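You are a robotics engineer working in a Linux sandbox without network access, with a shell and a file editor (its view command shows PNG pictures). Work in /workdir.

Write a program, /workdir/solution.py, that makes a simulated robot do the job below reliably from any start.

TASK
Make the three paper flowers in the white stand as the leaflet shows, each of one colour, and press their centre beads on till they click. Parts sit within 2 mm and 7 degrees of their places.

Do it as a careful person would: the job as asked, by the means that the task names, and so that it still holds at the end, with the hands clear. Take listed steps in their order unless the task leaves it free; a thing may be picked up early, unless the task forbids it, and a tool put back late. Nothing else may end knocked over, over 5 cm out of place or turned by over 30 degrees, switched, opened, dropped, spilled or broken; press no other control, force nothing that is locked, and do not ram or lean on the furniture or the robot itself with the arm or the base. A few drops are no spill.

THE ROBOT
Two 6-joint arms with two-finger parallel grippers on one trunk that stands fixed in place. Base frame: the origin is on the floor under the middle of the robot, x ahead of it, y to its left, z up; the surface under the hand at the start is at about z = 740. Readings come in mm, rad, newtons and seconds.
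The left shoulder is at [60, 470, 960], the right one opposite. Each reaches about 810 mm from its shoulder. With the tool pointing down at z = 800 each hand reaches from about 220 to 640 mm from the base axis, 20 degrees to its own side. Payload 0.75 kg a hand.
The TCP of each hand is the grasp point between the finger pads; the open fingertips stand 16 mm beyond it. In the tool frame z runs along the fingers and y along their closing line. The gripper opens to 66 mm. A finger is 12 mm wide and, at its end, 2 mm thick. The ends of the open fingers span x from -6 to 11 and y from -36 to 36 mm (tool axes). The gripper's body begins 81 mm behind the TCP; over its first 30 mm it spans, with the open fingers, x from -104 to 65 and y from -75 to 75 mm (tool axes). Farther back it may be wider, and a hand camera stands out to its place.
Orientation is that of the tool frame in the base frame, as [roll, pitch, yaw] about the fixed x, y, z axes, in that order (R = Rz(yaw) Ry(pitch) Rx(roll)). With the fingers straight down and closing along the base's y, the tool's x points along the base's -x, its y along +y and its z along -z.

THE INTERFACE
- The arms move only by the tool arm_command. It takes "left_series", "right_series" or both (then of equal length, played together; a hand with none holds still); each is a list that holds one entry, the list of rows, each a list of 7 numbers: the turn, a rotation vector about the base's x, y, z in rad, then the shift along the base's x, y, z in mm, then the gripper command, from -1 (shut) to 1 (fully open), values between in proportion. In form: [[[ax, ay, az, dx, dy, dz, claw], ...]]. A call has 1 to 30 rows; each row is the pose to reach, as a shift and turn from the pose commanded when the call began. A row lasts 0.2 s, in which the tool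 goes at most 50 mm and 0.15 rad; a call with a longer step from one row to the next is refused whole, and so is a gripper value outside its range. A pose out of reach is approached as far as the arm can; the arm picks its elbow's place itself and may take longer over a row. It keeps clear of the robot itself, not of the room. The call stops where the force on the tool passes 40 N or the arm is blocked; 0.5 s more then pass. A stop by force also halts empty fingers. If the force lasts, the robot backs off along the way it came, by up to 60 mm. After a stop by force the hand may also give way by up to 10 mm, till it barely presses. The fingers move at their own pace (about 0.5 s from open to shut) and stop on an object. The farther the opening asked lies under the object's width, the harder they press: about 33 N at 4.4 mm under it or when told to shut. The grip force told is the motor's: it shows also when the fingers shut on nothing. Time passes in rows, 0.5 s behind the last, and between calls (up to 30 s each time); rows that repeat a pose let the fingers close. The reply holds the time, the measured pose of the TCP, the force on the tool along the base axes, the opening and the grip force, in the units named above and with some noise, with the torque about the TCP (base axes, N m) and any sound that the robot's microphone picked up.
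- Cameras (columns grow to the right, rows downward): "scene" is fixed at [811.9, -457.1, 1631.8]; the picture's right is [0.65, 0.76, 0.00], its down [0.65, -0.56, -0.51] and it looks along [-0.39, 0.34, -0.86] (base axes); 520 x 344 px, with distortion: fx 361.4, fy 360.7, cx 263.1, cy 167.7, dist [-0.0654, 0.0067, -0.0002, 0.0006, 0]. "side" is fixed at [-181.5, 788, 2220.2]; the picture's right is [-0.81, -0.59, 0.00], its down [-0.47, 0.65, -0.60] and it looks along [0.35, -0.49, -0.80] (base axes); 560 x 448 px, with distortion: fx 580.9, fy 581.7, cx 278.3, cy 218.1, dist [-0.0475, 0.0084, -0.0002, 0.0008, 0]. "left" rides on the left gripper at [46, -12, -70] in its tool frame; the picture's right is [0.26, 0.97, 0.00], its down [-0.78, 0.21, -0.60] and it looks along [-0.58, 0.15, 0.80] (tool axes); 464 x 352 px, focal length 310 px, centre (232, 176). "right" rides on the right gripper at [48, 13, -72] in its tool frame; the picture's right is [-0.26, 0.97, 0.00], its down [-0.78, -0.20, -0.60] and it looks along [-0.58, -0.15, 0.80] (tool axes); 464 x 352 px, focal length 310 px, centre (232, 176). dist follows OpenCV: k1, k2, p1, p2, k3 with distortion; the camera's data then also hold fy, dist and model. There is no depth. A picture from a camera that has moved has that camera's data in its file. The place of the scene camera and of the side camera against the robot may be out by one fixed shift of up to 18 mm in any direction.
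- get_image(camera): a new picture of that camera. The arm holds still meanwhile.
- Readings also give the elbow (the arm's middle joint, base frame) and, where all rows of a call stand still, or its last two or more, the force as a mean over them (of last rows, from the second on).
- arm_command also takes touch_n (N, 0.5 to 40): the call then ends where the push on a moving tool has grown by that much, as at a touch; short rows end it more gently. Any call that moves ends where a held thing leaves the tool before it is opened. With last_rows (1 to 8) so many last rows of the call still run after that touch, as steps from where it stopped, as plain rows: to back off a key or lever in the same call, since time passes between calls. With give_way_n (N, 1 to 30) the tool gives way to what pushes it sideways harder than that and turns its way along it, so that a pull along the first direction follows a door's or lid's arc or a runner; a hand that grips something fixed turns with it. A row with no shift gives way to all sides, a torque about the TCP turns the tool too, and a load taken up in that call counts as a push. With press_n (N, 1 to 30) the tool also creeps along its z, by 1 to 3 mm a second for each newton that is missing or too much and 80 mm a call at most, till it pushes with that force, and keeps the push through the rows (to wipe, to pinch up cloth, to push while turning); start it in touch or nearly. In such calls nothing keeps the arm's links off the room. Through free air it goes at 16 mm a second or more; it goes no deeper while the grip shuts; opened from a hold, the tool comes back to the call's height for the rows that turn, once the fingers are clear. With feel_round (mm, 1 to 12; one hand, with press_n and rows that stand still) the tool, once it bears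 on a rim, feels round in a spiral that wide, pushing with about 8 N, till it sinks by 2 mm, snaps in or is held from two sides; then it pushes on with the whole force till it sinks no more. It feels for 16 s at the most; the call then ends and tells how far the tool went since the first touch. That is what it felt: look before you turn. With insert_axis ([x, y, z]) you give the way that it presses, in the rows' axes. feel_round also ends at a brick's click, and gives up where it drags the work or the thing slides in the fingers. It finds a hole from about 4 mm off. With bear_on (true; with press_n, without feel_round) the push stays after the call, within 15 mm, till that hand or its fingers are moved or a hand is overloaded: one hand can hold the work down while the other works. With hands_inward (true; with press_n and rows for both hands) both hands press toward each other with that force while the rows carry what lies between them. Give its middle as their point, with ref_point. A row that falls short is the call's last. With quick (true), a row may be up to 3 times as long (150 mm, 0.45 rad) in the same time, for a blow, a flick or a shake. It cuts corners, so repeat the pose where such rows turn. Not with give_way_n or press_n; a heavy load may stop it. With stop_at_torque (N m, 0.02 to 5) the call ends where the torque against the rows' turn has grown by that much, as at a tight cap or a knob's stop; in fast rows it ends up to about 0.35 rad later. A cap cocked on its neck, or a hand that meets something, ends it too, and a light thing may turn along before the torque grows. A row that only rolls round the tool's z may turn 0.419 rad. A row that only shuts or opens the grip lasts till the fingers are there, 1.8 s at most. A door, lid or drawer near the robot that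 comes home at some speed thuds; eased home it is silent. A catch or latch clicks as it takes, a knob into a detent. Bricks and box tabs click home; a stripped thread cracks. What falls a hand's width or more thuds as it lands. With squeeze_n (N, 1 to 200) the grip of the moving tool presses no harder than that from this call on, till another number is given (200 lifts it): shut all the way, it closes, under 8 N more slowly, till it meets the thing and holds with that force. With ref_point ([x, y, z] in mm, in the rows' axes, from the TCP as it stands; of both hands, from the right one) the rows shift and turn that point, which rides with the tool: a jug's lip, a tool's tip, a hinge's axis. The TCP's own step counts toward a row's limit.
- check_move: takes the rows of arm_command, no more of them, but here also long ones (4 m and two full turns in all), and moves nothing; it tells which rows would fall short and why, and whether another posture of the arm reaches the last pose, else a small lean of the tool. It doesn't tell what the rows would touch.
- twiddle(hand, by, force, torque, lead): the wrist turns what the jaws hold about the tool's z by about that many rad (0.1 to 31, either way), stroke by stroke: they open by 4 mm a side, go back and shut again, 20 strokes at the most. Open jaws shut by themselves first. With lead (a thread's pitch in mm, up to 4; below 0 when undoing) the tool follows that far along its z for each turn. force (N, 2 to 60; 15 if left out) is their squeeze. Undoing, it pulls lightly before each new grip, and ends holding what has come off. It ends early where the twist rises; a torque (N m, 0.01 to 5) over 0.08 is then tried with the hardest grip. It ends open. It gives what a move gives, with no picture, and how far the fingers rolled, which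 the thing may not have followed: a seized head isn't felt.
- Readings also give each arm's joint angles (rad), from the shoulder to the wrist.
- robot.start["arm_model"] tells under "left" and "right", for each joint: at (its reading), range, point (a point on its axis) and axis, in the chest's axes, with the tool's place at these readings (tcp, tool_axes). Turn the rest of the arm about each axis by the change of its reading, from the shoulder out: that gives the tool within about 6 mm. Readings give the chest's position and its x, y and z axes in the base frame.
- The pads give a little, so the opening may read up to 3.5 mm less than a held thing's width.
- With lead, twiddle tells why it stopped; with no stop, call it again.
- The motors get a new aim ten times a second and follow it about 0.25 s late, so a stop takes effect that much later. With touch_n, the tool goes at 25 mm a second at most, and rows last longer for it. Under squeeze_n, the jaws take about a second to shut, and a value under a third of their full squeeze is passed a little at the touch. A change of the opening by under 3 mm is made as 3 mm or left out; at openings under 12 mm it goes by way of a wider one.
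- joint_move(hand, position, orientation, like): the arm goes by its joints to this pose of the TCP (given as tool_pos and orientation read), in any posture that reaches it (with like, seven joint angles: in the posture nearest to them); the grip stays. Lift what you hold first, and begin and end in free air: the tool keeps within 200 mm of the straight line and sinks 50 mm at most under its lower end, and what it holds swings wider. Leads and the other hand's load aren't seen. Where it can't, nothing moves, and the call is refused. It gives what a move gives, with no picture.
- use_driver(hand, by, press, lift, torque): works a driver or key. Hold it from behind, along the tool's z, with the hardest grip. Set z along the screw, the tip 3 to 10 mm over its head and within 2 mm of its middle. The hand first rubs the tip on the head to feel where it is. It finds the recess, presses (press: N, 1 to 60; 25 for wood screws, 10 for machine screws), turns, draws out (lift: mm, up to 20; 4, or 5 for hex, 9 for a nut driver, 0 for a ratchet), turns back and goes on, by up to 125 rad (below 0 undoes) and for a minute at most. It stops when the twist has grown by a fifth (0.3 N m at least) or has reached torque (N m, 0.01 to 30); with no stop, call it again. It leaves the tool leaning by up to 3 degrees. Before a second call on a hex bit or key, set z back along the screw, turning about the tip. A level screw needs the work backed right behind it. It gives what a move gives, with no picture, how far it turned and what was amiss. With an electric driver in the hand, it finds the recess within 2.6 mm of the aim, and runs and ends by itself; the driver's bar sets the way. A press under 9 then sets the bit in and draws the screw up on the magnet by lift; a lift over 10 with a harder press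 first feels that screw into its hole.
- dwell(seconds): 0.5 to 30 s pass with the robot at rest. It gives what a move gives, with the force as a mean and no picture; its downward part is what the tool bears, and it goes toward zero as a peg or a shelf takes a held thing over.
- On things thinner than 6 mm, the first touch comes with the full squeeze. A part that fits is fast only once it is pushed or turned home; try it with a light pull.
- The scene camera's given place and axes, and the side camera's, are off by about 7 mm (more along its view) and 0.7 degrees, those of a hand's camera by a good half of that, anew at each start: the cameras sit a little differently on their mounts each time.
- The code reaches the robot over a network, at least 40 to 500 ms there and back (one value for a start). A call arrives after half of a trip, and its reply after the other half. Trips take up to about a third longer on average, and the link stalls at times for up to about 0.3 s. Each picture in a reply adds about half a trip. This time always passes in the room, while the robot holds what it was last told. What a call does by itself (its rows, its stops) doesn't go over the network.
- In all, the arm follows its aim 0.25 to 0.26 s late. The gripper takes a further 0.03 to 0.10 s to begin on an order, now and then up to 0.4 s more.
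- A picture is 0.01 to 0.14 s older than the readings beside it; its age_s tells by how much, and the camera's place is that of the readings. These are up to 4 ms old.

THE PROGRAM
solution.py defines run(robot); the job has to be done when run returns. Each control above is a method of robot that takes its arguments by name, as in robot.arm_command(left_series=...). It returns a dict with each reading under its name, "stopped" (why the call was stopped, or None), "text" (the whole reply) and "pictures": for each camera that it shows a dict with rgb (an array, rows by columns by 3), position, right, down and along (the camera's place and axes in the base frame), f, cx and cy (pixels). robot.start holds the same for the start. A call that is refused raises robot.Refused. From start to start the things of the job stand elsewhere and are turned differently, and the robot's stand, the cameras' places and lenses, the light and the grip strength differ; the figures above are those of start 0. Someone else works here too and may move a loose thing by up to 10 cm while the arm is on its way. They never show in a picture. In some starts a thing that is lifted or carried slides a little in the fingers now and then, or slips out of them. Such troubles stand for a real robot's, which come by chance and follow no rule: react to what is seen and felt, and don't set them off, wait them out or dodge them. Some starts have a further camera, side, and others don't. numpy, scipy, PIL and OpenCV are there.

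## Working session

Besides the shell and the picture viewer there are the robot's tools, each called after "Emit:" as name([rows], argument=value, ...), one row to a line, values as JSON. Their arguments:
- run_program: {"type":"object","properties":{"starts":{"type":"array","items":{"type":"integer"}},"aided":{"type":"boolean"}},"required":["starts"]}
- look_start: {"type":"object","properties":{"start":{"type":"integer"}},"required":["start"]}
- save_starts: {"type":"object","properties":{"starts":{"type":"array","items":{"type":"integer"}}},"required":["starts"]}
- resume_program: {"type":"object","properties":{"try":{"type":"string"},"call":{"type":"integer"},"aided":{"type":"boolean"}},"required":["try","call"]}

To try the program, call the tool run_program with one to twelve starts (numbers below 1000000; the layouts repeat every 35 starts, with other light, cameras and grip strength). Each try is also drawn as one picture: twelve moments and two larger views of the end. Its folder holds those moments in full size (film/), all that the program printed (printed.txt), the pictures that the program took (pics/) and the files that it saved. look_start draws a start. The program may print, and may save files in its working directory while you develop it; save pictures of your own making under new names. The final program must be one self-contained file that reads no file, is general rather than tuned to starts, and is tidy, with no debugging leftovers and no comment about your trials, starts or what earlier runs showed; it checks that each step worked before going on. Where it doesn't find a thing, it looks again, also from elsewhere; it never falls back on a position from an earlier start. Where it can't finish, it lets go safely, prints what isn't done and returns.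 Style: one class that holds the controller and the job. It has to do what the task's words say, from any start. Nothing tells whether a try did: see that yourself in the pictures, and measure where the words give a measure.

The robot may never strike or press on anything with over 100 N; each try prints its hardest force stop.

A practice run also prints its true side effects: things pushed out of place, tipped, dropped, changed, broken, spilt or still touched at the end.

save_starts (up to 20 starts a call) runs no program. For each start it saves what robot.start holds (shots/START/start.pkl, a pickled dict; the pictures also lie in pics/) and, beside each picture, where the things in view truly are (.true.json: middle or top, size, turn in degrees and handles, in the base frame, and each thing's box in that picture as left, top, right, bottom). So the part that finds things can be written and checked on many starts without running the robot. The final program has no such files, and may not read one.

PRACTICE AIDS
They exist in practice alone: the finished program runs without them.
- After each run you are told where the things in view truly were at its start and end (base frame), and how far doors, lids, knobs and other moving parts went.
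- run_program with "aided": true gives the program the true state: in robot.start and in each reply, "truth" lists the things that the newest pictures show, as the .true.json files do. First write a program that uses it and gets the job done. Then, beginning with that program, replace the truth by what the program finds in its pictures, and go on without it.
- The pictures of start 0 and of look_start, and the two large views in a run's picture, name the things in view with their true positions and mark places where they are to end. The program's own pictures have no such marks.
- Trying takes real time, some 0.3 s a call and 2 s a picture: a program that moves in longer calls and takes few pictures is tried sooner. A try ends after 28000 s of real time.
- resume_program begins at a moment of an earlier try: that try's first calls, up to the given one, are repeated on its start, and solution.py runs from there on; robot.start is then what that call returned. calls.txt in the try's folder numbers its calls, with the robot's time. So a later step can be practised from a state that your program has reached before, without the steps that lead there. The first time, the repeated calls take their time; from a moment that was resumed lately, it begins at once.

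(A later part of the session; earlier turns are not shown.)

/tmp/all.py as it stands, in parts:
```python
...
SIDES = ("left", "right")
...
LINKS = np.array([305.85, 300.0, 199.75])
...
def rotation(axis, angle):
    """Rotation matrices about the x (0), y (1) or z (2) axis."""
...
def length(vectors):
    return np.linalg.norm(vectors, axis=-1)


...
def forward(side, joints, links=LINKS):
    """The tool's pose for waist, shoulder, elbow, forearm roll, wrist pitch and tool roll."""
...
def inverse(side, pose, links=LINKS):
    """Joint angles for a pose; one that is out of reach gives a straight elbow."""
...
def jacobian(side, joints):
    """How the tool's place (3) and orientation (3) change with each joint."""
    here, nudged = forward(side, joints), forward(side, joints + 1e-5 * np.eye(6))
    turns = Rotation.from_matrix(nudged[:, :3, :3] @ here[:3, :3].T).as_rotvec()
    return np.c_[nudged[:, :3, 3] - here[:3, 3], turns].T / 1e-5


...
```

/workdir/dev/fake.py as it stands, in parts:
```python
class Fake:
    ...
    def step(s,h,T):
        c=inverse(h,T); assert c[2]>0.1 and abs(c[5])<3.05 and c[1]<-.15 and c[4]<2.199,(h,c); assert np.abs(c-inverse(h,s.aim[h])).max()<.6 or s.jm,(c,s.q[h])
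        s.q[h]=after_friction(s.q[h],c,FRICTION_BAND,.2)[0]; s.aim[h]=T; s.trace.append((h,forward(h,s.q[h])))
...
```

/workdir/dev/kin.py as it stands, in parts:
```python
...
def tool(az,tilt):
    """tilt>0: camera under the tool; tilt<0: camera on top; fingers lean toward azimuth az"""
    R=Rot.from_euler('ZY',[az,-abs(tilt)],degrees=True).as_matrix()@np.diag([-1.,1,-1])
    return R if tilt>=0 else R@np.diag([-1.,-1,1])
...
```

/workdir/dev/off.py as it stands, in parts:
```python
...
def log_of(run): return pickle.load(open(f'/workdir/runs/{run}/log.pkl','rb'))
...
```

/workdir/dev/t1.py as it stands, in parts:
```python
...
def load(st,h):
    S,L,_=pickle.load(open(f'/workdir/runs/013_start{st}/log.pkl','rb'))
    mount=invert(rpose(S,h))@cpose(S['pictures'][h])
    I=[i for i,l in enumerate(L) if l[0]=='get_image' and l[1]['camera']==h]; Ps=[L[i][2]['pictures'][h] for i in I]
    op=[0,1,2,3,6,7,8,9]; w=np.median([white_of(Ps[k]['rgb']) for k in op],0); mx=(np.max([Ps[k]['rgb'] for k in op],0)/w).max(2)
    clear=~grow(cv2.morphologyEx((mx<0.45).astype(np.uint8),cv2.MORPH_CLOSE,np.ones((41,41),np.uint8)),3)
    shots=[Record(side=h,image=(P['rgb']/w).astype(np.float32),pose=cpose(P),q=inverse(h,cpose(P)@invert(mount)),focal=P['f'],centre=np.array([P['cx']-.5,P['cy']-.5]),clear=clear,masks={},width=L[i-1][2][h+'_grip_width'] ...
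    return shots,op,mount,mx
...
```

```bash
cd /workdir; grep -c bad runs/024_start*/printed.txt; cat > dev/t20.py <<'E'
exec(open('/workdir/dev/off.py').read())
st,L,N=log_of('024_start'+sys.argv[1]); h=sys.argv[2]; f=lambda a,k=1e3,n=1:' '.join(f'%5.{n}f'%(x*k) for x in a)
for i in eval(sys.argv[3]):
    n,p=N[i],N[i-1]; c,cp=inverse(h,n['aim'][h]),inverse(h,p['aim'][h])
    print('%3d r%2d dt%.1f'%(i%37-1,n['rest'],n['t']-p['t']),'cmd',f(c-cp,n=0),'| step',f(n['q'][h]-p['q'][h]),'| lead',f(n['q'][h]-c))
print(N[i]['q'][h])
E
python3 dev/t20.py 0 right "range(38,111)"
```

```text
runs/024_start0/printed.txt:0
runs/024_start1/printed.txt:0
runs/024_start26/printed.txt:0
runs/024_start8/printed.txt:0
  0 r 2 dt1.2 cmd    -2    -6   -18     5    20   -15 | step   0.1  -0.6  -3.5   0.0  17.9  -7.0 | lead  -1.9  19.1  10.1  -0.6   3.1  -0.1
  1 r 2 dt1.3 cmd     4   -35    45    -2    -7     9 | step   0.1 -11.5  27.9  -0.1  -4.4   0.0 | lead  -5.7  42.5  -7.1   1.8   5.5  -9.2
  2 r 2 dt1.2 cmd     2    26   -25    -0    -0     2 | step   3.0  -1.1   0.6   0.2  -1.9   7.0 | lead  -4.2  15.2  18.4   2.4   4.0  -4.3
  3 r 2 dt1.3 cmd    11    -8   -22     5    31    -7 | step  11.6  -0.2 -24.9   2.2  28.1   0.0 | lead  -3.3  23.4  15.2  -0.3   0.9   2.4
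  4 r 2 dt1.2 cmd   -17    -6    57    -9   -52    13 | step  -6.3   0.9  37.3  -4.1 -48.3   4.0 | lead   7.1  30.8  -4.6   4.3   4.4  -6.2
  5 r14 dt3.6 cmd     3    25   -63     8    33   -18 | step  -0.3   8.9 -45.0   2.3  30.1  -9.0 | lead   4.2  14.2  13.2  -0.9   1.0   3.0
  6 r 2 dt1.3 cmd    -5   -38    55    -3   -18     5 | step  -1.4 -12.5  40.5   1.5 -15.1  -2.0 | lead   7.9  39.4  -1.7   3.6   3.8  -4.1
  7 r 2 dt1.2 cmd    15    22   -50     4    31    -1 | step   3.5  -1.5 -29.1   0.1  25.6   2.0 | lead  -3.7  15.8  19.2  -0.3  -2.0  -0.6
  8 r 2 dt1.3 cmd     7    36   -59     4    23    -6 | step   7.0  30.2 -60.4   3.1  24.8  -2.0 | lead  -3.3   9.6  18.1  -0.7  -0.2   3.7
  9 r 2 dt1.2 cmd   -10   -32    72    -7   -39    13 | step   0.2  -1.5  51.7  -1.0 -35.0   6.0 | lead   6.5  39.8  -2.1   4.8   4.3  -3.2
 10 r 2 dt1.2 cmd     2    10   -29     3    17    -8 | step  -0.0  -1.2  -9.8   0.1  13.8  -2.0 | lead   4.9  28.4  16.7   1.5   1.5   3.3
 11 r14 dt3.6 cmd   -15   -15    60    -8   -46    11 | step -12.1  -4.9  43.2  -5.5 -42.5   3.0 | lead   7.4  38.4   0.1   3.7   4.9  -4.9
 12 r 2 dt1.2 cmd    11    20   -23    -0     8     8 | step  -0.0  -0.0  -6.4  -0.4   5.2   7.0 | lead  -3.2  18.7  17.0   3.5   1.7  -5.5
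 13 r 2 dt1.3 cmd     6    -5    -2     1     9     1 | step   5.0  -0.3 -10.0   0.2  10.3   2.0 | lead  -3.8  23.3   9.2   2.7   3.2  -4.6
 14 r 2 dt1.2 cmd    -7   -13   -17     7    23   -23 | step  -0.4  -0.3 -14.2   3.8  21.0 -19.0 | lead   3.1  36.1  12.3  -0.3   1.6  -0.4
 15 r 2 dt1.2 cmd    -1    11   -38     5    23   -15 | step  -0.1  -1.1 -33.9   5.2  23.5 -12.0 | lead   3.8  24.4  16.0  -0.1   2.2   2.7
 16 r 2 dt1.3 cmd     1     6    -3    -1    -2     3 | step  -0.3  -0.1  -3.8  -0.1   0.2   0.0 | lead   2.0  18.4  15.1   0.5   4.1  -0.2
 17 r14 dt3.6 cmd     1     3     4    -1    -5     4 | step   0.2   0.4  -1.1   0.3  -5.4   0.0 | lead   1.3  16.1  10.5   1.9   3.7  -4.3
 18 r 2 dt1.2 cmd     0    -1     4    -1    -3     2 | step  -0.0   0.4  -0.6  -0.2   0.3   0.0 | lead   0.9  17.8   5.4   2.3   6.5  -6.3
 19 r 2 dt1.2 cmd     1     1     2    -1    -2     3 | step   0.0   0.1  -0.1   0.0  -3.1   0.0 | lead  -0.2  17.0   3.1   3.1   5.6  -9.0
 20 r 2 dt1.3 cmd    -1    -1     8    -1    -7     3 | step  -0.3   0.4   0.6  -0.3  -6.4   3.0 | lead   0.8  18.5  -4.4   3.9   5.9  -8.6
 21 r 2 dt1.2 cmd    -2    -5     8    -0    -4    -0 | step  -0.1   0.1   9.3   0.0  -4.8   2.0 | lead   2.9  23.2  -3.4   4.4   5.4  -6.6
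 22 r 2 dt1.3 cmd    -0   -12     0     0     0     0 | step  -0.3  -0.3   2.0  -0.1   0.2   3.0 | lead   2.6  35.0  -1.4   4.3   5.6  -3.6
 23 r14 dt3.7 cmd    -0   -12     0    -0     0    -0 | step   0.4  -8.9   5.0   0.1  -6.1   0.0 | lead   3.0  38.0   3.6   4.5  -0.4  -3.6
 24 r 2 dt1.2 cmd     0   -12     0    -0    -0     0 | step  -0.6 -15.9   6.0  -3.0  -4.2   2.0 | lead   2.4  34.1   9.6   1.5  -4.6  -1.6
 25 r 2 dt1.2 cmd     0   -12     0     0    -0     0 | step  -0.6  -6.0   0.6   1.0   7.0   0.0 | lead   1.9  40.1  10.2   2.5   2.4  -1.6
 26 r 2 dt1.2 cmd     0     4     0     0     0     0 | step   0.3   0.4  -1.0  -0.1  -4.0   2.0 | lead   2.2  36.5   9.2   2.4  -1.6   0.4
 27 r 2 dt1.3 cmd     0     8     0    -0     0     0 | step  -0.2  -0.5   0.3  -0.0  -1.5   0.0 | lead   2.0  28.0   9.5   2.4  -3.1   0.4
 28 r 2 dt1.2 cmd     0    12    -0     0     0    -0 | step   0.1  -0.5   1.4  -0.1   2.7   2.0 | lead   2.1  15.4  10.9   2.3  -0.3   2.4
 29 r14 dt3.6 cmd     0    16     0     0     0     0 | step   0.1  13.0  -1.7  -0.9   4.2  -2.0 | lead   2.2  12.4   9.2   1.3   3.9   0.4
 30 r 2 dt1.3 cmd    -8    12   -29    21    19   -39 | step  -2.9  12.1 -25.9  21.0  19.0 -31.0 | lead   7.1  12.3  12.4   1.1   4.0   8.3
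 31 r 2 dt1.2 cmd    13    -9    89   -59   -61    68 | step   0.7   2.5  71.8 -52.9 -59.0  52.0 | lead  -5.2  23.7  -4.7   7.4   6.1  -7.5
 32 r 2 dt1.3 cmd   -11    15   -54    35    33   -29 | step  -0.1  -0.7 -21.0  28.0  18.4 -19.0 | lead   5.6   7.5  28.5   0.5  -8.0   3.0
 33 r 2 dt1.3 cmd    -5    -8     6     8    -2     3 | step  -4.5  -0.8  -7.0   8.8   5.4   0.0 | lead   6.1  14.5  15.3   1.6  -0.9  -0.5
 34 r 2 dt1.2 cmd     4   -19    -5    11    13   -19 | step   0.0   0.5  -2.2  12.3   8.5 -16.0 | lead   2.0  34.5  18.4   2.9  -5.4   2.5
 35 r14 dt3.6 cmd    -6    25   -26    -9    27    -5 | step  -2.6   1.4 -30.9  -2.0  34.3  -9.0 | lead   5.0  10.9  14.0  10.2   1.8  -1.5
 -1 r 0 dt11.4 cmd  -168   121  -173   770  -291  4421 | step -166.1 126.5 -199.4 752.8 -279.5 4432.0 | lead   6.7  16.6 -12.3  -6.9  13.0   9.7
  0 r 2 dt1.3 cmd     0     9   -59    -9    49    15 | step  -0.4   8.1 -38.2  -2.1  43.2   3.0 | lead   6.0  16.0   8.4  -0.4   7.4  -2.4
  1 r 2 dt1.2 cmd     2   -15     8    -2     7     4 | step  -0.1   0.9  -2.0  -2.0   3.7   2.0 | lead   4.4  32.4  -1.9  -0.5   4.6  -4.2
  2 r 2 dt1.2 cmd    -8   -25    69    11   -41   -22 | step  -7.6 -13.2  63.8   6.8 -34.2 -12.0 | lead   4.3  44.2  -7.2  -4.9  11.4   5.5
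  3 r 2 dt1.2 cmd    -3    46   -87    -5    40     8 | step  -2.4  17.7 -72.5  -1.7  36.8  -2.0 | lead   5.3  16.1   6.8  -1.7   8.0  -4.6
  4 r 2 dt1.4 cmd    19   -32    64    -5   -36    13 | step   8.3  -3.5  48.4  -3.0 -32.8  14.0 | lead  -5.7  44.3  -8.7   0.3  11.0  -3.6
  5 r14 dt3.6 cmd    -0    -1    23     4   -22    -7 | step   0.5  -3.3  23.7   0.1 -20.3   0.0 | lead  -4.9  41.7  -8.1  -3.6  12.3   3.4
  6 r 2 dt1.2 cmd   -18    24  -102    -3    80     2 | step  -7.7  -4.3 -68.5  -0.1  66.7   0.0 | lead   5.2  13.1  25.5  -0.6  -0.6   1.4
  7 r 2 dt1.2 cmd    12   -16    93     6   -78    -8 | step   3.6   3.8  60.4  -0.0 -67.4  -2.0 | lead  -3.4  33.3  -7.4  -6.7   9.5   7.6
  8 r 2 dt1.3 cmd   -17   -11    42    15   -27   -30 | step  -6.1  -1.3  45.8  16.2 -29.4 -29.0 | lead   7.0  42.5  -3.8  -5.4   6.7   8.3
  9 r 2 dt1.2 cmd     8    -1   -40   -12    37    22 | step  -0.0  -3.4 -26.7  -9.1  37.3  15.0 | lead  -1.2  39.8   9.4  -2.5   6.9   0.9
 10 r 2 dt1.2 cmd    -5    -2   -26    -2    29     2 | step   0.1  -2.2 -16.8  -1.9  25.4   0.0 | lead   4.0  39.7  18.5  -2.3   3.7  -1.6
 11 r14 dt3.6 cmd     7    70   -84    -6    12    12 | step   0.5  45.1 -93.5  -5.4  14.4  12.0 | lead  -2.4  14.6   9.4  -1.9   6.1  -1.7
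 12 r 2 dt1.3 cmd    13   -54    59    -6    -7    14 | step  13.6 -17.6  27.3  -6.5   3.7  18.0 | lead  -2.3  51.4 -22.0  -2.0  17.1   2.0
 13 r 2 dt1.2 cmd    -2     4    -7     1     3    -2 | step   0.0  -0.1   1.0   0.0   0.1   0.0 | lead   0.2  47.5 -14.5  -2.8  14.0   4.1
 14 r 2 dt1.2 cmd    -3   -27    82    11   -53   -20 | step   0.2 -27.0  81.0   7.1 -52.6 -14.0 | lead   3.2  47.3 -16.0  -6.6  14.8   9.6
 15 r 2 dt1.3 cmd    -4    37   -48     0    12    -1 | step  -0.4   1.8 -18.9   1.8   4.2  -4.0 | lead   6.8  12.4  13.4  -4.9   6.7   6.8
 16 r 2 dt1.2 cmd    -1    -2     9     2    -6    -3 | step  -0.1   0.4  -1.2   0.0  -2.0  -1.0 | lead   7.7  14.9   3.6  -6.5  10.7   8.9
 17 r14 dt3.6 cmd    -2    -1     6     2    -4    -3 | step  -3.7   0.8   0.2   3.1  -6.0  -7.0 | lead   5.6  16.8  -1.7  -5.1   8.6   5.3
 18 r 2 dt1.2 cmd    -1    -3    12     2    -9    -4 | step  -0.3   0.5   7.9   1.8  -8.4  -4.0 | lead   6.0  19.9  -5.8  -5.5   9.3   5.1
 19 r 2 dt1.3 cmd    -1    -3     9     2    -6    -4 | step  -1.6   0.5  12.4   1.9  -7.0  -3.0 | lead   5.9  23.2  -2.6  -5.6   8.1   5.9
 20 r 2 dt1.2 cmd    -1     2     2     1    -4    -2 | step  -0.2   0.4   1.7   0.9  -4.5  -2.0 | lead   6.3  21.4  -2.8  -5.8   7.4   5.9
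 21 r 2 dt1.2 cmd     1     7    -6    -0    -1     1 | step   0.0   0.4   0.3   0.1  -3.6  -2.0 | lead   5.6  14.5   3.9  -5.5   4.9   3.4
 22 r 2 dt1.3 cmd     0   -12     0     0     0     0 | step  -1.4  -0.8   1.7   6.1   3.8  -5.0 | lead   4.3  25.7   5.6   0.6   8.7  -1.6
 23 r14 dt3.6 cmd     0   -12     0     0    -0     0 | step   0.0  -0.5  -3.0  -6.0   2.6   3.0 | lead   4.3  37.2   2.6  -5.4  11.3   1.4
 24 r 2 dt1.2 cmd     0   -12     0     0     0     0 | step  -0.3  -8.0  -0.5  -0.0  -7.4   0.0 | lead   4.0  41.2   2.1  -5.4   3.9   1.4
 25 r 2 dt1.4 cmd     0   -12     0     0    -0     0 | step  -0.5  -9.7   0.6   5.9   0.7  -3.0 | lead   3.5  43.5   2.7   0.4   4.6  -1.6
 26 r 2 dt1.3 cmd     0     4     0     0    -0     0 | step  -0.1  -2.2   2.6  -4.1  -5.4   2.0 | lead   3.5  37.3   5.3  -3.6  -0.8   0.4
 27 r 2 dt1.2 cmd     0     8     0     0    -0     0 | step   0.0   1.3  -0.9   4.0   0.7  -2.0 | lead   3.5  30.6   4.4   0.4  -0.1  -1.6
 28 r 2 dt1.3 cmd     0    12     0     0     0     0 | step   0.0  -0.4   1.5   0.0  -2.3  -2.0 | lead   3.5  18.2   5.9   0.5  -2.4  -3.6
 29 r14 dt3.6 cmd    -0    16     0     0    -0     0 | step  -0.2  11.3   1.8  -1.7   3.9   4.0 | lead   3.3  13.5   7.7  -1.2   1.6   0.4
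 30 r 2 dt1.2 cmd    16    20   -58   -48    40    67 | step   8.0  19.1 -48.7 -46.1  35.8  63.0 | lead  -4.7  12.3  17.2   1.1  -2.5  -4.1
 31 r 2 dt1.2 cmd   -26   -17   -38    63    59   -64 | step -15.2  -1.7 -44.5  60.1  65.3 -56.0 | lead   6.0  27.6  11.0  -1.5   3.7   3.9
 32 r 2 dt1.3 cmd    16     1    16   -40   -21    15 | step   5.9  -0.5  -0.3 -37.2  -5.1  10.0 | lead  -3.5  25.6  -5.4   1.2  19.9  -1.3
 33 r 2 dt1.2 cmd   -14    -3    45    32   -20   -28 | step  -3.4   3.0  50.9  25.9 -35.1 -21.0 | lead   7.5  31.7   0.1  -5.2   5.2   6.1
 34 r 2 dt1.2 cmd    11   -17   -57   -43    36    46 | step  -0.5 -14.2 -32.0 -38.1  26.7  35.0 | lead  -3.8  34.3  25.4   0.1  -4.3  -4.8
 35 r14 dt3.7 cmd    -3    34    60    65   -65   -38 | step   1.2   8.2  40.9  56.2 -60.2 -28.0 | lead   0.1   8.6   6.5  -8.6   0.7   5.7
[ 0.51 -0.58  0.76  0.28  0.95  2.62]
```

```bash
cd /workdir; cat > dev/t21.py <<'E'
exec(open('/workdir/dev/off.py').read())
f=lambda a,k=1e3,n=0:' '.join(f'%4.{n}f'%(x*k) for x in a)
R=[]
for stn in (0,1,8,26):
  st,L,N=log_of('024_start%d'%stn)
  for h in SIDES:
    for b in range(5):
        B=N[37*b:37*b+23]; c=np.array([inverse(h,n['aim'][h]) for n in B]); q=np.array([n['q'][h] for n in B]); lead=(q-c)[1:]; step=np.diff(q,axis=0); short=np.array([n['rest']==2 for n in B[1:]])[:,None]
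        up=(step>.004)&short; dn=(step<-.004)&short
        m=lambda w:np.array([np.mean(lead[w[:,j],j]) if w[:,j].any() else np.nan for j in range(6)])
        lo,hi=m(up),m(dn); res=np.where(up,lead-lo,np.where(dn,lead-hi,np.nan)); R.append(np.c_[res,step,np.full(len(res),b)])
        print(stn,h[0],b,'mid',f((lo+hi)/2),'| half',f((hi-lo)/2,n=1),'| sd',f(np.sqrt(np.nanmean(res**2,0)),n=1),'| q',f(q[0],1,2))
R=np.concatenate(R); pickle.dump(R,open('/tmp/R.pkl','wb'))
for b in range(5):
    X=R[R[:,12]==b]; ok=np.isfinite(X[:,[1,2,4]]).all(1); print(b,ok.sum(),np.corrcoef(X[ok][:,[1,2,4]].T).round(2).tolist())
E
python3 dev/t21.py 2>&1 | grep -v Warn
```

```text
  print(stn,h[0],b,'mid',f((lo+hi)/2),'| half',f((hi-lo)/2,n=1),'| sd',f(np.sqrt(np.nanmean(res**2,0)),n=1),'| q',f(q[0],1,2))
0 l 0 mid    1   13   12    1   -1   -0 | half  5.6 11.0  8.8  1.5  2.2  5.8 | sd  0.5  1.6  1.7  1.2  1.7  2.2 | q -0.22 -1.26 1.85 -0.49 0.59 -2.22
0 l 1 mid   -1  nan    7   -4    2   -0 | half  4.1  nan  9.2  1.7  2.8  5.9 | sd  0.4  1.4  4.7  1.2  3.3  2.7 | q -0.69 -0.72 0.99 0.53 1.17 1.75
0 l 2 mid    0   21   16    1   -2    2 | half  4.1 15.4 10.5  1.7  3.1  5.9 | sd  1.6  3.1  7.4  2.1  4.3  3.7 | q -0.52 -0.60 0.78 -0.25 0.94 -2.63
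0 l 3 mid    1   21   12  nan   -4    2 | half  3.4 14.2  8.3  nan  2.1  5.0 | sd  0.0  0.6  2.3  nan  2.0  1.0 | q -0.26 -0.70 0.96 -0.44 1.60 -0.99
0 l 4 mid  nan   19    9    2   -5    1 | half  nan 11.5  9.0  1.4  3.0  6.3 | sd  0.8  2.4  4.1  0.2  1.2  0.2 | q -0.07 -0.89 1.29 -0.20 1.67 -0.39
0 r 0 mid    1   15    9   -2    1   -1 | half  6.1 11.3  9.2  2.0  2.5  4.0 | sd  1.0  0.5  1.5  1.1  1.4  1.8 | q 0.22 -1.26 1.85 0.49 0.60 2.23
0 r 1 mid    2   25    6    2    3   -2 | half  5.3 15.7  9.6  2.2  1.8  2.8 | sd  0.2  1.3  2.7  0.0  1.3  1.3 | q 0.69 -0.72 0.99 -0.53 1.18 -1.76
0 r 2 mid    1   28    2   -4    8    3 | half  4.7 11.5 11.4  1.7  2.2  3.7 | sd  1.4 12.4  6.3  0.6  2.7  2.0 | q 0.52 -0.59 0.75 0.24 0.96 2.64
0 r 3 mid    1   21   14   -5   -4   -3 | half  5.7 13.0  8.5  2.4  2.7  5.1 | sd  1.0  0.6  3.1  0.0  1.4  0.9 | q 0.26 -0.71 0.96 0.44 1.61 1.00
0 r 4 mid  nan   20    7  nan   -3    1 | half  nan 12.1  8.7  nan  2.1  4.2 | sd  0.0  1.1  2.8  nan  1.3  1.2 | q 0.07 -0.89 1.28 0.21 1.67 0.39
1 l 0 mid    0   14   12    1   -1    0 | half  5.1 10.1  9.6  2.1  2.1  5.2 | sd  1.1  1.1  1.0  1.2  1.3  2.0 | q -0.22 -1.27 1.85 -0.49 0.60 -2.23
1 l 1 mid   -0   22    9   -4    0   -2 | half  4.2 14.9  7.2  1.7  0.8  4.8 | sd  0.8  1.8  2.7  0.6  1.4  1.4 | q -0.69 -0.72 0.99 0.53 1.17 1.75
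1 l 2 mid    0   23   18    1   -4    2 | half  4.8 15.6  9.3  1.3  2.1  4.9 | sd  1.0  1.2  2.3  0.7  1.8  1.4 | q -0.52 -0.60 0.78 -0.25 0.94 -2.63
1 l 3 mid    2   20   12  nan   -2    2 | half  4.1 13.2  9.6  nan  1.3  5.6 | sd  1.3  1.4  2.7  nan  1.5  0.4 | q -0.26 -0.70 0.95 -0.45 1.61 -1.00
1 l 4 mid   -0   21    7    4   -1    1 | half  5.0 11.6  8.8  2.3  2.1  5.4 | sd  0.9  1.4  2.5  0.2  1.0  0.7 | q -0.07 -0.89 1.28 -0.20 1.68 -0.39
1 r 0 mid   -2   15   10    4    3   -8 | half  5.6  9.9  7.5  2.2  1.8  5.7 | sd  1.0  1.1  1.1  0.9  0.9  1.5 | q 0.22 -1.27 1.85 0.49 0.60 2.22
1 r 1 mid    0  nan   13    2   -2    1 | half  4.8  nan  8.8  2.8  1.7  5.4 | sd  0.8  1.2  2.3  0.0  1.3  0.7 | q 0.69 -0.73 1.00 -0.53 1.16 -1.75
1 r 2 mid    0   25    8   -1    4    2 | half  3.4 14.2  6.9  2.3  1.5  4.6 | sd  0.4  2.1  3.5  0.5  1.8  1.1 | q 0.52 -0.60 0.77 0.25 0.95 2.64
1 r 3 mid   -1   23    9  nan   -1   -2 | half  5.1 13.9  7.4  nan  1.7  5.0 | sd  0.6  1.0  2.7  0.0  1.4  0.8 | q 0.26 -0.70 0.95 0.45 1.61 1.00
1 r 4 mid    1   19    8   -2   -2    0 | half  4.7 11.9  6.5  2.6  1.8  6.8 | sd  1.2  1.1  2.1  0.0  0.8  0.0 | q 0.07 -0.89 1.27 0.21 1.68 0.40
8 l 0 mid   -1   14    9    4    1   -1 | half  3.9  9.2  8.2  1.5  1.5  5.0 | sd  0.8  0.8  1.6  2.4  2.0  3.1 | q -0.22 -1.26 1.85 -0.48 0.60 -2.23
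8 l 1 mid   -0   21   14    0   -3   -4 | half  4.1 12.6  8.0  1.5  1.6  5.5 | sd  1.0  1.8  3.7  0.5  2.1  1.4 | q -0.69 -0.73 1.00 0.53 1.17 1.75
8 l 2 mid    1   25    9    0    3    5 | half  3.0 14.1  9.1  1.8  2.3  5.6 | sd  1.1  1.4  2.8  0.6  1.8  0.9 | q -0.51 -0.60 0.77 -0.25 0.95 -2.63
8 l 3 mid    1   21   13  nan   -3    5 | half  3.5 12.8  9.2  nan  2.4  5.4 | sd  1.2  0.5  2.0  nan  2.0  1.6 | q -0.26 -0.70 0.95 -0.45 1.61 -1.00
8 l 4 mid   -0   17    9    2   -3    2 | half  3.5 11.4  9.6  2.0  2.4  5.6 | sd  0.9  1.1  1.6  0.3  1.1  0.9 | q -0.07 -0.89 1.28 -0.20 1.68 -0.39
8 r 0 mid   -1   14   10    1    1   -2 | half  5.3  9.3  7.0  1.5  1.3  4.9 | sd  1.0  1.4  1.9  1.5  1.0  2.1 | q 0.22 -1.27 1.85 0.49 0.60 2.23
8 r 1 mid   -0   21   14    4   -4    0 | half  3.4 13.0  6.2  2.4  1.6  5.0 | sd  0.5  0.8  2.4  0.3  1.1  1.2 | q 0.69 -0.72 0.99 -0.53 1.17 -1.76
8 r 2 mid   -1   28    6    1    6   -3 | half  3.3 15.4  6.4  1.4  0.7  5.3 | sd  0.6  1.5  3.9  0.9  2.4  0.5 | q 0.52 -0.60 0.76 0.25 0.95 2.63
8 r 3 mid  nan   21   12  nan   -4   -4 | half  nan 13.1  6.6  nan  2.4  5.1 | sd  0.0  1.3  1.7  nan  1.1  0.7 | q 0.26 -0.71 0.96 0.45 1.61 1.00
8 r 4 mid    0   17   11   -2   -5   -1 | half  3.9 11.8  7.6  2.0  2.8  4.7 | sd  0.7  0.6  1.9  0.7  1.2  1.1 | q 0.07 -0.89 1.28 0.20 1.67 0.39
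26 l 0 mid   -1   13   12    0   -2    3 | half  6.2  9.4  7.7  2.4  2.3  5.4 | sd  0.6  1.1  1.5  1.2  1.1  1.8 | q -0.22 -1.27 1.85 -0.49 0.59 -2.23
26 l 1 mid   -1  nan    8   -4    4    1 | half  5.2  nan  8.8  2.7  2.9  5.4 | sd  0.0  0.0  1.5  0.0  1.3  1.1 | q -0.69 -0.72 1.00 0.53 1.18 1.75
26 l 2 mid    0   24   13    3    0   -1 | half  5.4 15.0  8.0  2.2  2.0  4.7 | sd  0.0  1.9  2.9  0.8  1.4  0.5 | q -0.52 -0.60 0.78 -0.24 0.94 -2.64
26 l 3 mid    1   22    9  nan    1    1 | half  6.1 12.4  8.3  nan  2.9  5.5 | sd  1.0  2.1  2.0  nan  1.4  0.7 | q -0.26 -0.70 0.95 -0.45 1.61 -1.00
26 l 4 mid    0   20    7  nan    0    2 | half  6.2 12.1  7.8  nan  2.7  4.3 | sd  0.3  0.9  2.2  0.4  1.2  0.8 | q -0.07 -0.89 1.28 -0.21 1.68 -0.39
26 r 0 mid    0   12   13    0   -1   -4 | half  4.6  9.2  6.3  1.6  2.2  4.7 | sd  0.8  1.0  2.0  0.9  1.6  1.1 | q 0.22 -1.27 1.85 0.49 0.60 2.22
26 r 1 mid    1   22   10    1    0    3 | half  4.7 12.3  7.8  1.9  2.4  5.0 | sd  0.0  1.8  2.1  0.6  1.1  0.7 | q 0.69 -0.73 1.00 -0.53 1.17 -1.75
26 r 2 mid   -0   25   12   -2    1    0 | half  2.9 15.5  8.0  1.6  2.3  4.2 | sd  0.0  1.5  2.8  0.7  2.6  1.5 | q 0.52 -0.60 0.77 0.25 0.95 2.63
26 r 3 mid    1   21   10  nan   -2   -2 | half  3.5 13.6  6.4  nan  2.1  4.2 | sd  1.1  1.3  2.3  0.0  1.6  1.3 | q 0.26 -0.70 0.96 0.45 1.61 1.00
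26 r 4 mid   -1   19    8    1   -2   -6 | half  3.7 11.9  6.9  1.4  2.4  5.5 | sd  0.9  0.3  1.7  0.3  1.0  0.7 | q 0.07 -0.89 1.28 0.21 1.68 0.39
0 47 [[1.0, -0.5, 0.02], [-0.5, 1.0, -0.68], [0.02, -0.68, 1.0]]
1 26 [[1.0, -0.69, 0.4], [-0.69, 1.0, -0.8], [0.4, -0.8, 1.0]]
2 30 [[1.0, -0.7, 0.71], [-0.7, 1.0, -0.86], [0.71, -0.86, 1.0]]
3 34 [[1.0, -0.7, 0.41], [-0.7, 1.0, -0.78], [0.41, -0.78, 1.0]]
4 31 [[1.0, -0.68, 0.39], [-0.68, 1.0, -0.71], [0.39, -0.71, 1.0]]
```

```bash
cd /workdir; cat > dev/t22.py <<'E'
exec(open('/workdir/dev/off.py').read())
D=[]
for stn in (0,1,8,26):
  st,L,N=log_of('024_start%d'%stn)
  for h in SIDES:
    for b in range(5):
        B=N[37*b:37*b+37]; c=np.array([inverse(h,n['aim'][h]) for n in B]); q=np.array([n['q'][h] for n in B])
        D.append(Record(st=stn,h=h,b=b,c=c,q=q,rest=np.array([n['rest'] for n in B]),t=np.array([n['t'] for n in B])))
pickle.dump(D,open('/tmp/D.pkl','wb'))
rows=[]
for d in D:
    lead=d.q-d.c; step=np.r_[np.zeros((1,6)),np.diff(d.q,axis=0)]; J=jacobian(d.h,d.q[0]); a=d.q[0][0]; Rr=rotation(2,a).T
    sg=np.where(step>.004,1,np.where(step<-.004,-1,0)); half=np.array([4.6,[9.7,13.5,15,13.3,11.8][d.b],8.2,1.9,2,5.2])*1e-3
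    cen=lead+sg*half; ok=(sg[:,[1,2,4]]!=0).all(1)&(d.rest==2)
    for ph,idx in ((0,range(1,23)),(1,range(31,37))):
        k=[i for i in idx if ok[i]]
        for i in k:
            e=cen[i]-np.array([0,[13,22,25,21,19][d.b],10.3,0,0,0])*1e-3; e[[0,3,5]]=0; x=J@e; dc=J@(d.c[i]-d.c[i-1])
            rows.append([d.b,ph,D.index(d) if 0 else id(d),*(Rr@x[:3])[[0,2]],(Rr@x[3:])[1]*1e3,*(Rr@dc[:3])[[0,2]],*sg[i,[1,2,4]]])
R=np.array(rows)
for b in range(5):
  for ph in (0,1):
    X=R[(R[:,0]==b)&(R[:,1]==ph)]; Y=X[:,3:6].copy()
    for g in np.unique(X[:,2]): Y[X[:,2]==g]-=Y[X[:,2]==g].mean(0)
    dof=len(X)-len(np.unique(X[:,2]))
    print(b,ph,len(X),'mean r,z,pitch',X[:,3:6].mean(0),'sd',X[:,3:6].std(0),'within',np.sqrt((Y**2).sum(0)/max(dof,1)),'corr r~dr %.2f pitch~dr %.2f pitch~dz %.2f r~pitch %.2f'%(np.corrcoef(Y[:,0],X[:,6])[0,1],np.corrcoef(Y[:,2],X[:,6])[0,1],np.corrcoef(Y[:,2],X[:,7])[0,1],np.corrcoef(Y[:,0],Y[:,2])[0,1]))
E
python3 dev/t22.py 2>&1 | grep -v Warn
```

```text
0 0 47 mean r,z,pitch [-0.17 -0.34  0.79] sd [0.6  0.62 1.75] within [0.58 0.64 1.51] corr r~dr -0.03 pitch~dr -0.10 pitch~dz -0.30 r~pitch -0.70
0 1 18 mean r,z,pitch [-0.19 -0.52  2.09] sd [0.66 0.72 2.11] within [0.54 0.75 2.1 ] corr r~dr 0.01 pitch~dr -0.19 pitch~dz 0.23 r~pitch -0.41
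1 0 26 mean r,z,pitch [-0.04 -0.55  0.59] sd [0.55 0.52 1.31] within [0.51 0.53 1.01] corr r~dr 0.00 pitch~dr -0.02 pitch~dz 0.02 r~pitch -0.36
1 1 15 mean r,z,pitch [-0.39 -0.31  1.18] sd [0.73 0.7  2.08] within [0.78 0.83 2.42] corr r~dr 0.63 pitch~dr -0.48 pitch~dz 0.48 r~pitch -0.73
2 0 30 mean r,z,pitch [-0.36  0.28  1.89] sd [0.67 2.69 4.23] within [0.49 2.79 4.4 ] corr r~dr -0.27 pitch~dr -0.14 pitch~dz -0.26 r~pitch 0.31
2 1 18 mean r,z,pitch [-0.68 -0.03  2.  ] sd [0.65 0.67 1.93] within [0.6  0.61 1.81] corr r~dr 0.16 pitch~dr -0.18 pitch~dz -0.08 r~pitch -0.37
3 0 34 mean r,z,pitch [ 0.14 -0.37 -0.89] sd [0.47 0.56 1.59] within [0.47 0.47 1.5 ] corr r~dr 0.15 pitch~dr -0.20 pitch~dz -0.09 r~pitch -0.78
3 1 15 mean r,z,pitch [ 0.25 -0.33 -1.91] sd [0.66 0.5  1.42] within [0.72 0.47 1.39] corr r~dr -0.15 pitch~dr 0.49 pitch~dz 0.51 r~pitch -0.07
4 0 31 mean r,z,pitch [ 0.98  0.1  -4.28] sd [0.62 0.47 1.94] within [0.59 0.39 1.49] corr r~dr -0.09 pitch~dr -0.24 pitch~dz -0.09 r~pitch -0.69
4 1 13 mean r,z,pitch [ 1.05  0.28 -4.53] sd [0.64 0.44 3.09] within [0.62 0.47 3.76] corr r~dr 0.30 pitch~dr -0.44 pitch~dz -0.45 r~pitch -0.56
```

```bash
cd /workdir; cat > dev/t23.py <<'E'
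exec(open('/workdir/dev/off.py').read())
D=pickle.load(open('/tmp/D.pkl','rb'))
# residual of wrist pitch etc. against features of the commanded step
rows=[]
for d in D:
    lead=d.q-d.c; step=np.r_[np.zeros((1,6)),np.diff(d.q,axis=0)]; J=jacobian(d.h,d.q[0]); Rr=rotation(2,d.q[0][0]).T
    sg=np.where(step>.003,1,np.where(step<-.003,-1,0)); half=np.array([4.6,[9.7,13.5,15,13.3,11.8][d.b],8.2,1.9,2,5.2])*1e-3
    cen=np.where(sg!=0,lead+sg*half,np.nan); cen[d.rest!=2]=np.nan
    d.cen=cen; d.dc=np.r_[np.zeros((1,6)),np.diff(d.c,axis=0)]; d.tool=d.dc@J.T; d.tool[:,:3]=d.tool[:,:3]@Rr.T
for j,name in ((4,'pitch'),(3,'roll'),(2,'elbow'),(1,'shoulder'),(0,'waist')):
    print(name)
    for lab,idx in (('big',range(2,17)),('small',range(17,23)),('shoulder-only',range(24,31)),('turn',range(31,37))):
        o=[]
        for b in range(5):
            df=np.array([d.cen[i,j]-d.cen[i-1,j] for d in D if d.b==b for i in idx]); df2=np.array([d.cen[i,j]-d.cen[i-3,j] for d in D if d.b==b for i in idx if i>3])
            r=lambda x:1.48*np.nanmedian(np.abs(x))*1e3/2**.5 if np.isfinite(x).sum()>3 else np.nan
            o.append('%.1f/%.1f(%d)'%(r(df),r(df2),np.isfinite(df).sum()))
        print('  ',lab,o)
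for d in [d for d in D if d.b==2][:4]:
    print(d.st,d.h); print(' pitch',(d.cen[1:23,4]*1e3).round(0)); print(' elbow',(d.cen[1:23,2]*1e3).round(0)); print(' dr   ',d.tool[1:23,0].round(0)); print(' dz   ',d.tool[1:23,2].round(0)); print(' dt   ',d.tool[1:23,1].round(0))
E
python3 dev/t23.py 2>&1 | grep -v Warn
```

```text
pitch
   big ['1.3/1.4(70)', '1.3/1.6(72)', '2.1/2.2(79)', '1.3/1.9(75)', '1.2/1.6(72)']
   small ['1.8/0.9(13)', '0.9/1.2(13)', '1.3/1.2(13)', '1.0/0.7(11)', '0.9/0.7(9)']
   shoulder-only ['10.7/7.0(4)', '9.7/10.5(8)', '11.6/11.2(10)', '9.7/6.1(7)', '7.7/7.2(5)']
   turn ['2.6/3.2(32)', '3.9/4.7(29)', '5.1/5.9(30)', '3.3/4.0(28)', '2.1/2.2(28)']
roll
   big ['1.2/1.0(63)', '0.7/0.6(26)', '0.9/0.7(27)', 'nan/nan(2)', '0.8/0.7(11)']
   small ['1.4/0.9(7)', 'nan/nan(0)', 'nan/nan(0)', 'nan/nan(0)', 'nan/nan(0)']
   shoulder-only ['9.2/3.6(8)', 'nan/nan(0)', '8.7/nan(4)', 'nan/nan(0)', 'nan/nan(0)']
   turn ['5.6/6.5(28)', '2.8/1.7(21)', '3.4/2.9(26)', '1.7/2.4(16)', '2.9/2.1(22)']
elbow
   big ['1.7/1.9(45)', '2.2/2.8(59)', '3.3/3.6(59)', '2.4/2.7(60)', '2.1/3.6(56)']
   small ['nan/nan(0)', '3.9/3.1(6)', 'nan/3.4(3)', '1.3/3.1(6)', 'nan/2.1(3)']
   shoulder-only ['nan/nan(0)', 'nan/nan(0)', 'nan/nan(0)', 'nan/nan(0)', 'nan/nan(0)']
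   turn ['3.1/1.9(21)', '5.3/3.3(23)', '5.4/8.4(29)', '5.2/4.0(24)', '3.2/3.9(24)']
shoulder
   big ['1.7/1.1(38)', '0.9/2.0(14)', '1.9/2.6(13)', '2.1/1.6(20)', '1.0/1.0(26)']
   small ['1.0/nan(4)', 'nan/nan(1)', 'nan/nan(3)', 'nan/nan(1)', 'nan/nan(1)']
   shoulder-only ['1.5/0.7(8)', '3.7/nan(8)', '1.9/nan(8)', '3.7/nan(8)', '2.1/nan(8)']
   turn ['1.8/2.0(11)', '2.3/1.6(8)', '2.2/4.9(9)', '1.6/2.7(5)', '3.5/2.6(12)']
waist
   big ['1.6/1.0(15)', '1.1/2.1(26)', '2.0/1.3(15)', '2.0/2.7(12)', '1.3/1.1(15)']
   small ['nan/nan(0)', 'nan/nan(0)', 'nan/nan(0)', 'nan/nan(0)', 'nan/nan(0)']
   shoulder-only ['nan/nan(0)', 'nan/nan(0)', 'nan/nan(0)', 'nan/nan(0)', 'nan/nan(0)']
   turn ['1.9/2.0(12)', '1.9/nan(4)', '1.6/nan(7)', '1.1/nan(4)', '1.1/1.9(10)']
0 left
 pitch [-3. -8. -9. nan -6. nan nan  0.  3.  3.  4. nan  1. -2. -9.  0. -3. nan nan nan nan  4.]
 elbow [nan 22. 24. 11. 22. nan 22. nan 10. 10.  3. nan nan 19. 30. 18. nan nan nan nan nan nan]
 dr    [  2.   0.   1.  -0.   4.  -2.   1.  -5.  -1.   2.   2.   2.  -3. -11.  18.  -3.   0.   1.   1.  -0.  -1.  -0.]
 dz    [ -6.  19.   1.  -1. -11.  18.  -2.  15. -28. -11.  16. -12.  18. -17.  19. -21.  -1.  -1.  -0.  -1.  -1.  -1.]
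 dt    [ -3.  -5.   4.   0.   8.  -3.  -5.   6.  -5.   6.  -4.  -0.   1.   2. -10.   1.  -0.  -1.  -1.   0.   0.  -0.]
0 right
 pitch [ 9.  7.  9. 10.  9. nan  1.  8.  5.  9.  6. nan 19. nan 13.  9. nan nan  7.  6.  5.  3.]
 elbow [  0.  nan   1.  -1.  -1.  nan  17.   1.   4.   1.  10.  nan -14.  nan  -8.   5.  nan  nan   2.   6.  nan  nan]
 dr    [  4.  -2.  -6.  10.  -7.  -1.   8.  -7.  -3.   2.   1.  13. -10.   1.  -7.   7.  -1.  -0.  -1.  -1.   0.   1.]
 dz    [ 13.   6.  -7.   0.  -2.  -6.  17. -19.  -7.  12.   9. -14.  13.  -0. -10.  -6.  -1.  -1.  -2.  -1.  -2.  -2.]
 dt    [  0.   1.  -4.  -2.  11.  -0. -10.   7.  -9.   4.  -3.   4.   7.  -1.  -2.  -2.  -1.  -1.  -0.  -1.  -0.   0.]
1 left
 pitch [-3. nan -3. -7. -5. nan -0. -6. -4. -2. -5. nan -5. -5. -4. -1. nan nan nan -5. -2. -3.]
 elbow [17. nan 20. 23. 18. nan nan nan 17. 18. 18. nan 18. 21. 13. nan nan nan nan nan nan nan]
 dr    [-1. -0.  1.  2. -4.  6. -3.  5. -7.  5. -3.  0. -2.  7. -8.  3.  0.  0.  0.  1.  0.  0.]
 dz    [ 15.  -1. -26.  32. -15.   7.   6. -20.   1.  -6.  17. -26.  20.   4.   7.  -8.  -0.  -1.  -1.  -2.  -2.  -2.]
 dt    [ 4. -9.  4. -4. -0.  2. -2.  1. -1.  9.  0. -6.  1.  2.  6. -2. -0. -1.  0.  0. -0. -1.]
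1 right
 pitch [ 5.  3.  7.  7.  6. nan  4.  2.  4.  3.  1. nan  4.  1.  2.  2. nan nan nan nan  3.  4.]
 elbow [ 8.  7.  3.  1.  6. nan  8. 11. nan nan 11. nan nan 11. 14. 12. nan nan nan nan nan  9.]
 dr    [ -6.  -1.   8.  -2.  -1.  -2.   5.  -3.   4.  -1.   4.  -6.   1.  12. -14.   1.  -0.   0.   1.  -0.  -1.  -1.]
 dz    [ 13. -22.   5.  16. -11.  13.  -2.  -6. -10.   6.  23.  -1.  -7. -16.  18.  -6.  -1.  -2.  -2.  -1.  -2.  -2.]
 dt    [ -4.   6.  -3.   7.  -3. -10.  13. -11.  12.  -4.  -5.  -4.  -4.  11.  -6.   5.   0.  -1.  -0.   1.   1.   0.]
```

```bash
cd /workdir; cat > dev/t24.py <<'E'
exec(open('/workdir/dev/off.py').read())
D=pickle.load(open('/tmp/D.pkl','rb'))
# gravity model
X=[];Y=[]
def levers(h,q):
    T=forward(h,q); J=jacobian(h,q); zt=J[2]   # dz/dq of the tool
    e=-LINKS[0]*np.cos(q[1]); w=-LINKS[1]*np.cos(q[1]+q[2])
    Jw=np.array([0,e+w,w,0,0,0]); return np.array([[0,e,0,0,0,0],Jw,zt])
for j in range(6):
    A=[];b=[];S=[]
    for d in D:
        lead=d.q-d.c; step=np.r_[np.zeros((1,6)),np.diff(d.q,axis=0)]
        for i in list(range(1,23))+list(range(31,37)):
            if abs(step[i,j])>.004 and d.rest[i]==2: A.append(levers(d.h,d.q[i])[:,j]); b.append(lead[i,j]); S.append(-np.sign(step[i,j]))
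    A=-np.array(A); b=np.array(b)*1e3; S=np.array(S)
    cols={0:[],1:[1,2],2:[1,2],3:[2],4:[2],5:[]}[j]; G=A[:,cols]
    M=np.c_[G,S,S*np.abs(A[:,cols[0]])] if j in(1,2) else np.c_[G,S]
    x=np.linalg.lstsq(M,b,rcond=None)[0]; print(j,len(b),(x*1).round(4).tolist(),np.std(b-M@x).round(2))
    M=np.c_[M,np.ones(len(b))]; x=np.linalg.lstsq(M,b,rcond=None)[0]; print('   +const',(x*1).round(4).tolist(),np.std(b-M@x).round(2))
E
python3 dev/t24.py
```

```text
0 280 [4.5375] 1.61
   +const [4.5361, 0.1003] 1.61
1 355 [0.0366, 0.0052, 2.6774, 0.0208] 2.91
   +const [0.0412, 0.0077, 2.4564, 0.0213, -3.4598] 2.86
2 631 [0.0247, 0.0106, 5.6645, 0.0087] 4.58
   +const [0.0051, 0.01, 5.9153, 0.0079, 5.7483] 4.57
3 378 [0.0318, 1.9631] 2.77
   +const [0.0319, 1.9651, 0.3635] 2.77
4 762 [0.0233, 2.1184] 3.33
   +const [0.0233, 2.1359, -0.4184] 3.33
5 530 [4.8425] 3.64
   +const [4.8425, 0.0005] 3.64
```

```bash
cd /workdir; cat > dev/t25.py <<'E'
exec(open('/workdir/dev/off.py').read())
from scipy.optimize import minimize
D=pickle.load(open('/tmp/D.pkl','rb'))
def nominal(h,q):
    J=jacobian(h,q); fore=LINKS[1]*np.cos(q[1]+q[2]); wr=fore+LINKS[0]*np.cos(q[1])
    mid=np.array([0,.0366*wr,.0247*fore,0,0,0])-J[2]*[0,.0052,.0106,.032,.0233,0]
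    return mid*1e-3,np.array([4.5,2.7+.0208*wr,8.2,2,2.1,4.8])*1e-3,J
for d in D:
    d.nom=[nominal(d.h,q) for q in d.q]; d.Ji=[np.linalg.inv(n[2]) for n in d.nom]
    d.Jt=[n[2][:3]+np.cross(n[2][3:].T,forward(d.h,q)[:3,:3]@[0,0,20]).T for n,q in zip(d.nom,d.q)]
P0=dict(sp0=.1,sp1=.015,sr0=.5,sr1=.04,srt=3,sj=.4,r=1.2,stick=.15,soft=.2,tau=18,forget=.05,hs=.15,ah=.03)
def run(p,verbose=False):
    E=[]
    for key in {(d.st,d.h) for d in D}:
      scale=np.ones(6)
      for d in [d for d in D if (d.st,d.h)==key]:
        x=np.zeros(12); x[6:]=scale-1; Ji=d.Ji[0]; P=np.zeros((12,12)); P[:6,:6]=Ji@np.diag([.4**2]*3+[3e-3**2]*3)@Ji.T+np.eye(6)*1e-6; P[6:,6:]=np.eye(6)*p['hs']**2
        for i in range(1,37):
            mid,half0,J=d.nom[i]; Ji=d.Ji[i]; move=length(J[:3]@(d.c[i]-d.c[i-1])); turned=i>22; sec=d.t[i]-d.t[i-1]
            sp=p['sp0']+p['sp1']*min(move,25); sr=(p['srt'] if turned else p['sr0']+p['sr1']*min(move,25))*1e-3
            k=np.r_[np.full(6,1-(.8 if turned else p['forget'])),np.ones(6)]; x=x*k; P=P*np.outer(k,k); P[:6,:6]+=Ji@np.diag([sp**2]*3+[sr**2]*3)@Ji.T+np.eye(6)*(p['sj']*1e-3)**2
            half=half0*(1+x[6:]); pull=d.q[i-1]-d.c[i]-mid-x[:6]; sd=np.sqrt(np.diag(P)[:6])
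            sl=.5+.5*np.tanh((np.abs(pull)-half*(1+p['stick']))/(p['soft']*half+.8*sd)); stuck=pull*np.exp(-sec/p['tau']); slid=np.sign(pull)*half*np.exp(-max(sec-1.2,0)/p['tau'])
            pred=d.c[i]+mid+x[:6]+stuck+sl*(slid-stuck); e=d.Jt[i]@(d.q[i]-pred); E.append([i,d.b,*e,sl[2],sl[0]])
            step=d.q[i]-d.q[i-1]-(stuck-pull); slipped=(np.abs(step)>.0025)&(step*pull<0); lead=d.q[i]-d.c[i]-mid; rel=lead-x[:6]
            over=np.abs(rel)>half*(1.3+p['stick']); s=np.where(slipped,-np.sign(step),np.sign(rel))*np.exp(-max(sec-1.2,0)/p['tau']); use=slipped|over
            s=np.where(slipped,s,s*(1.3+p['stick']))
            H=np.c_[np.eye(6),np.diag(s*half0)][use]; y=(lead-s*half0)[use]-H@x; K=P@H.T@np.linalg.inv(H@P@H.T+np.diag(((p['r']*1e-3*np.array([1,1,1,.7,.7,1.3]))**2)[use])); x=x+K@y; P=P-K@H@P
        scale=1+x[6:]
    E=np.array(E); lat=np.hypot(E[:,2],E[:,3]); ph=lambda a,b:(E[:,0]>=a)&(E[:,0]<=b)
    if verbose:
        for n,m in (('first',ph(1,2)),('big',ph(3,16)),('small',ph(17,22)),('small elbow stuck',ph(17,22)&(E[:,5]<.2)),('big elbow stuck',ph(3,16)&(E[:,5]<.2)),('shoulder',ph(23,30)),('turn',ph(31,36))): print('%18s %4d lat rms %.2f p95 %.2f max %.2f z rms %.2f'%(n,m.sum(),np.sqrt(np.mean(lat[m]**2)),np.percentile(lat[m],95),lat[m].max(),np.sqrt(np.mean(np.minimum(E[m,4]**2,9)))))
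    return np.mean(np.minimum(lat[ph(3,22)]**2,4)+.2*np.minimum(E[ph(3,22),4]**2,4))
p=dict(P0); print(run(p,True))
for it in range(2):
  for k in p:
    if k=='ah': continue
    p[k]=min((p[k]*f for f in (.5,.75,1,1.4,2)),key=lambda v:run({**p,k:v}))
  print({k:round(v,3) for k,v in p.items()},run(p))
run(p,True)
E
time python3 dev/t25.py
```

```text
             first   80 lat rms 0.76 p95 1.41 max 1.93 z rms 0.85
               big  560 lat rms 0.77 p95 1.46 max 2.83 z rms 0.80
             small  240 lat rms 0.46 p95 0.95 max 1.47 z rms 0.58
 small elbow stuck  124 lat rms 0.34 p95 0.63 max 0.97 z rms 0.49
   big elbow stuck   69 lat rms 0.76 p95 1.48 max 1.56 z rms 0.56
          shoulder  320 lat rms 0.74 p95 1.45 max 2.16 z rms 0.92
              turn  240 lat rms 0.86 p95 1.39 max 2.57 z rms 1.00
0.5639459098418496
{'sp0': 0.05, 'sp1': 0.007, 'sr0': 0.7, 'sr1': 0.08, 'srt': 2.25, 'sj': 0.2, 'r': 2.4, 'stick': 0.112, 'soft': 0.2, 'tau': 25.2, 'forget': 0.07, 'hs': 0.15, 'ah': 0.03} 0.5259278911187805
{'sp0': 0.1, 'sp1': 0.01, 'sr0': 0.35, 'sr1': 0.04, 'srt': 1.125, 'sj': 0.15, 'r': 2.4, 'stick': 0.157, 'soft': 0.2, 'tau': 25.2, 'forget': 0.098, 'hs': 0.15, 'ah': 0.03} 0.5160255295964074
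             first   80 lat rms 0.77 p95 1.31 max 1.99 z rms 0.86
               big  560 lat rms 0.73 p95 1.31 max 2.81 z rms 0.76
             small  240 lat rms 0.43 p95 0.86 max 1.22 z rms 0.56
 small elbow stuck  127 lat rms 0.36 p95 0.67 max 0.93 z rms 0.47
   big elbow stuck   78 lat rms 0.81 p95 1.49 max 2.81 z rms 0.62
          shoulder  320 lat rms 0.73 p95 1.39 max 2.16 z rms 0.93
              turn  240 lat rms 0.87 p95 1.44 max 2.42 z rms 1.00
real	0m21.455s
user	0m21.417s
sys	0m0.032s
```

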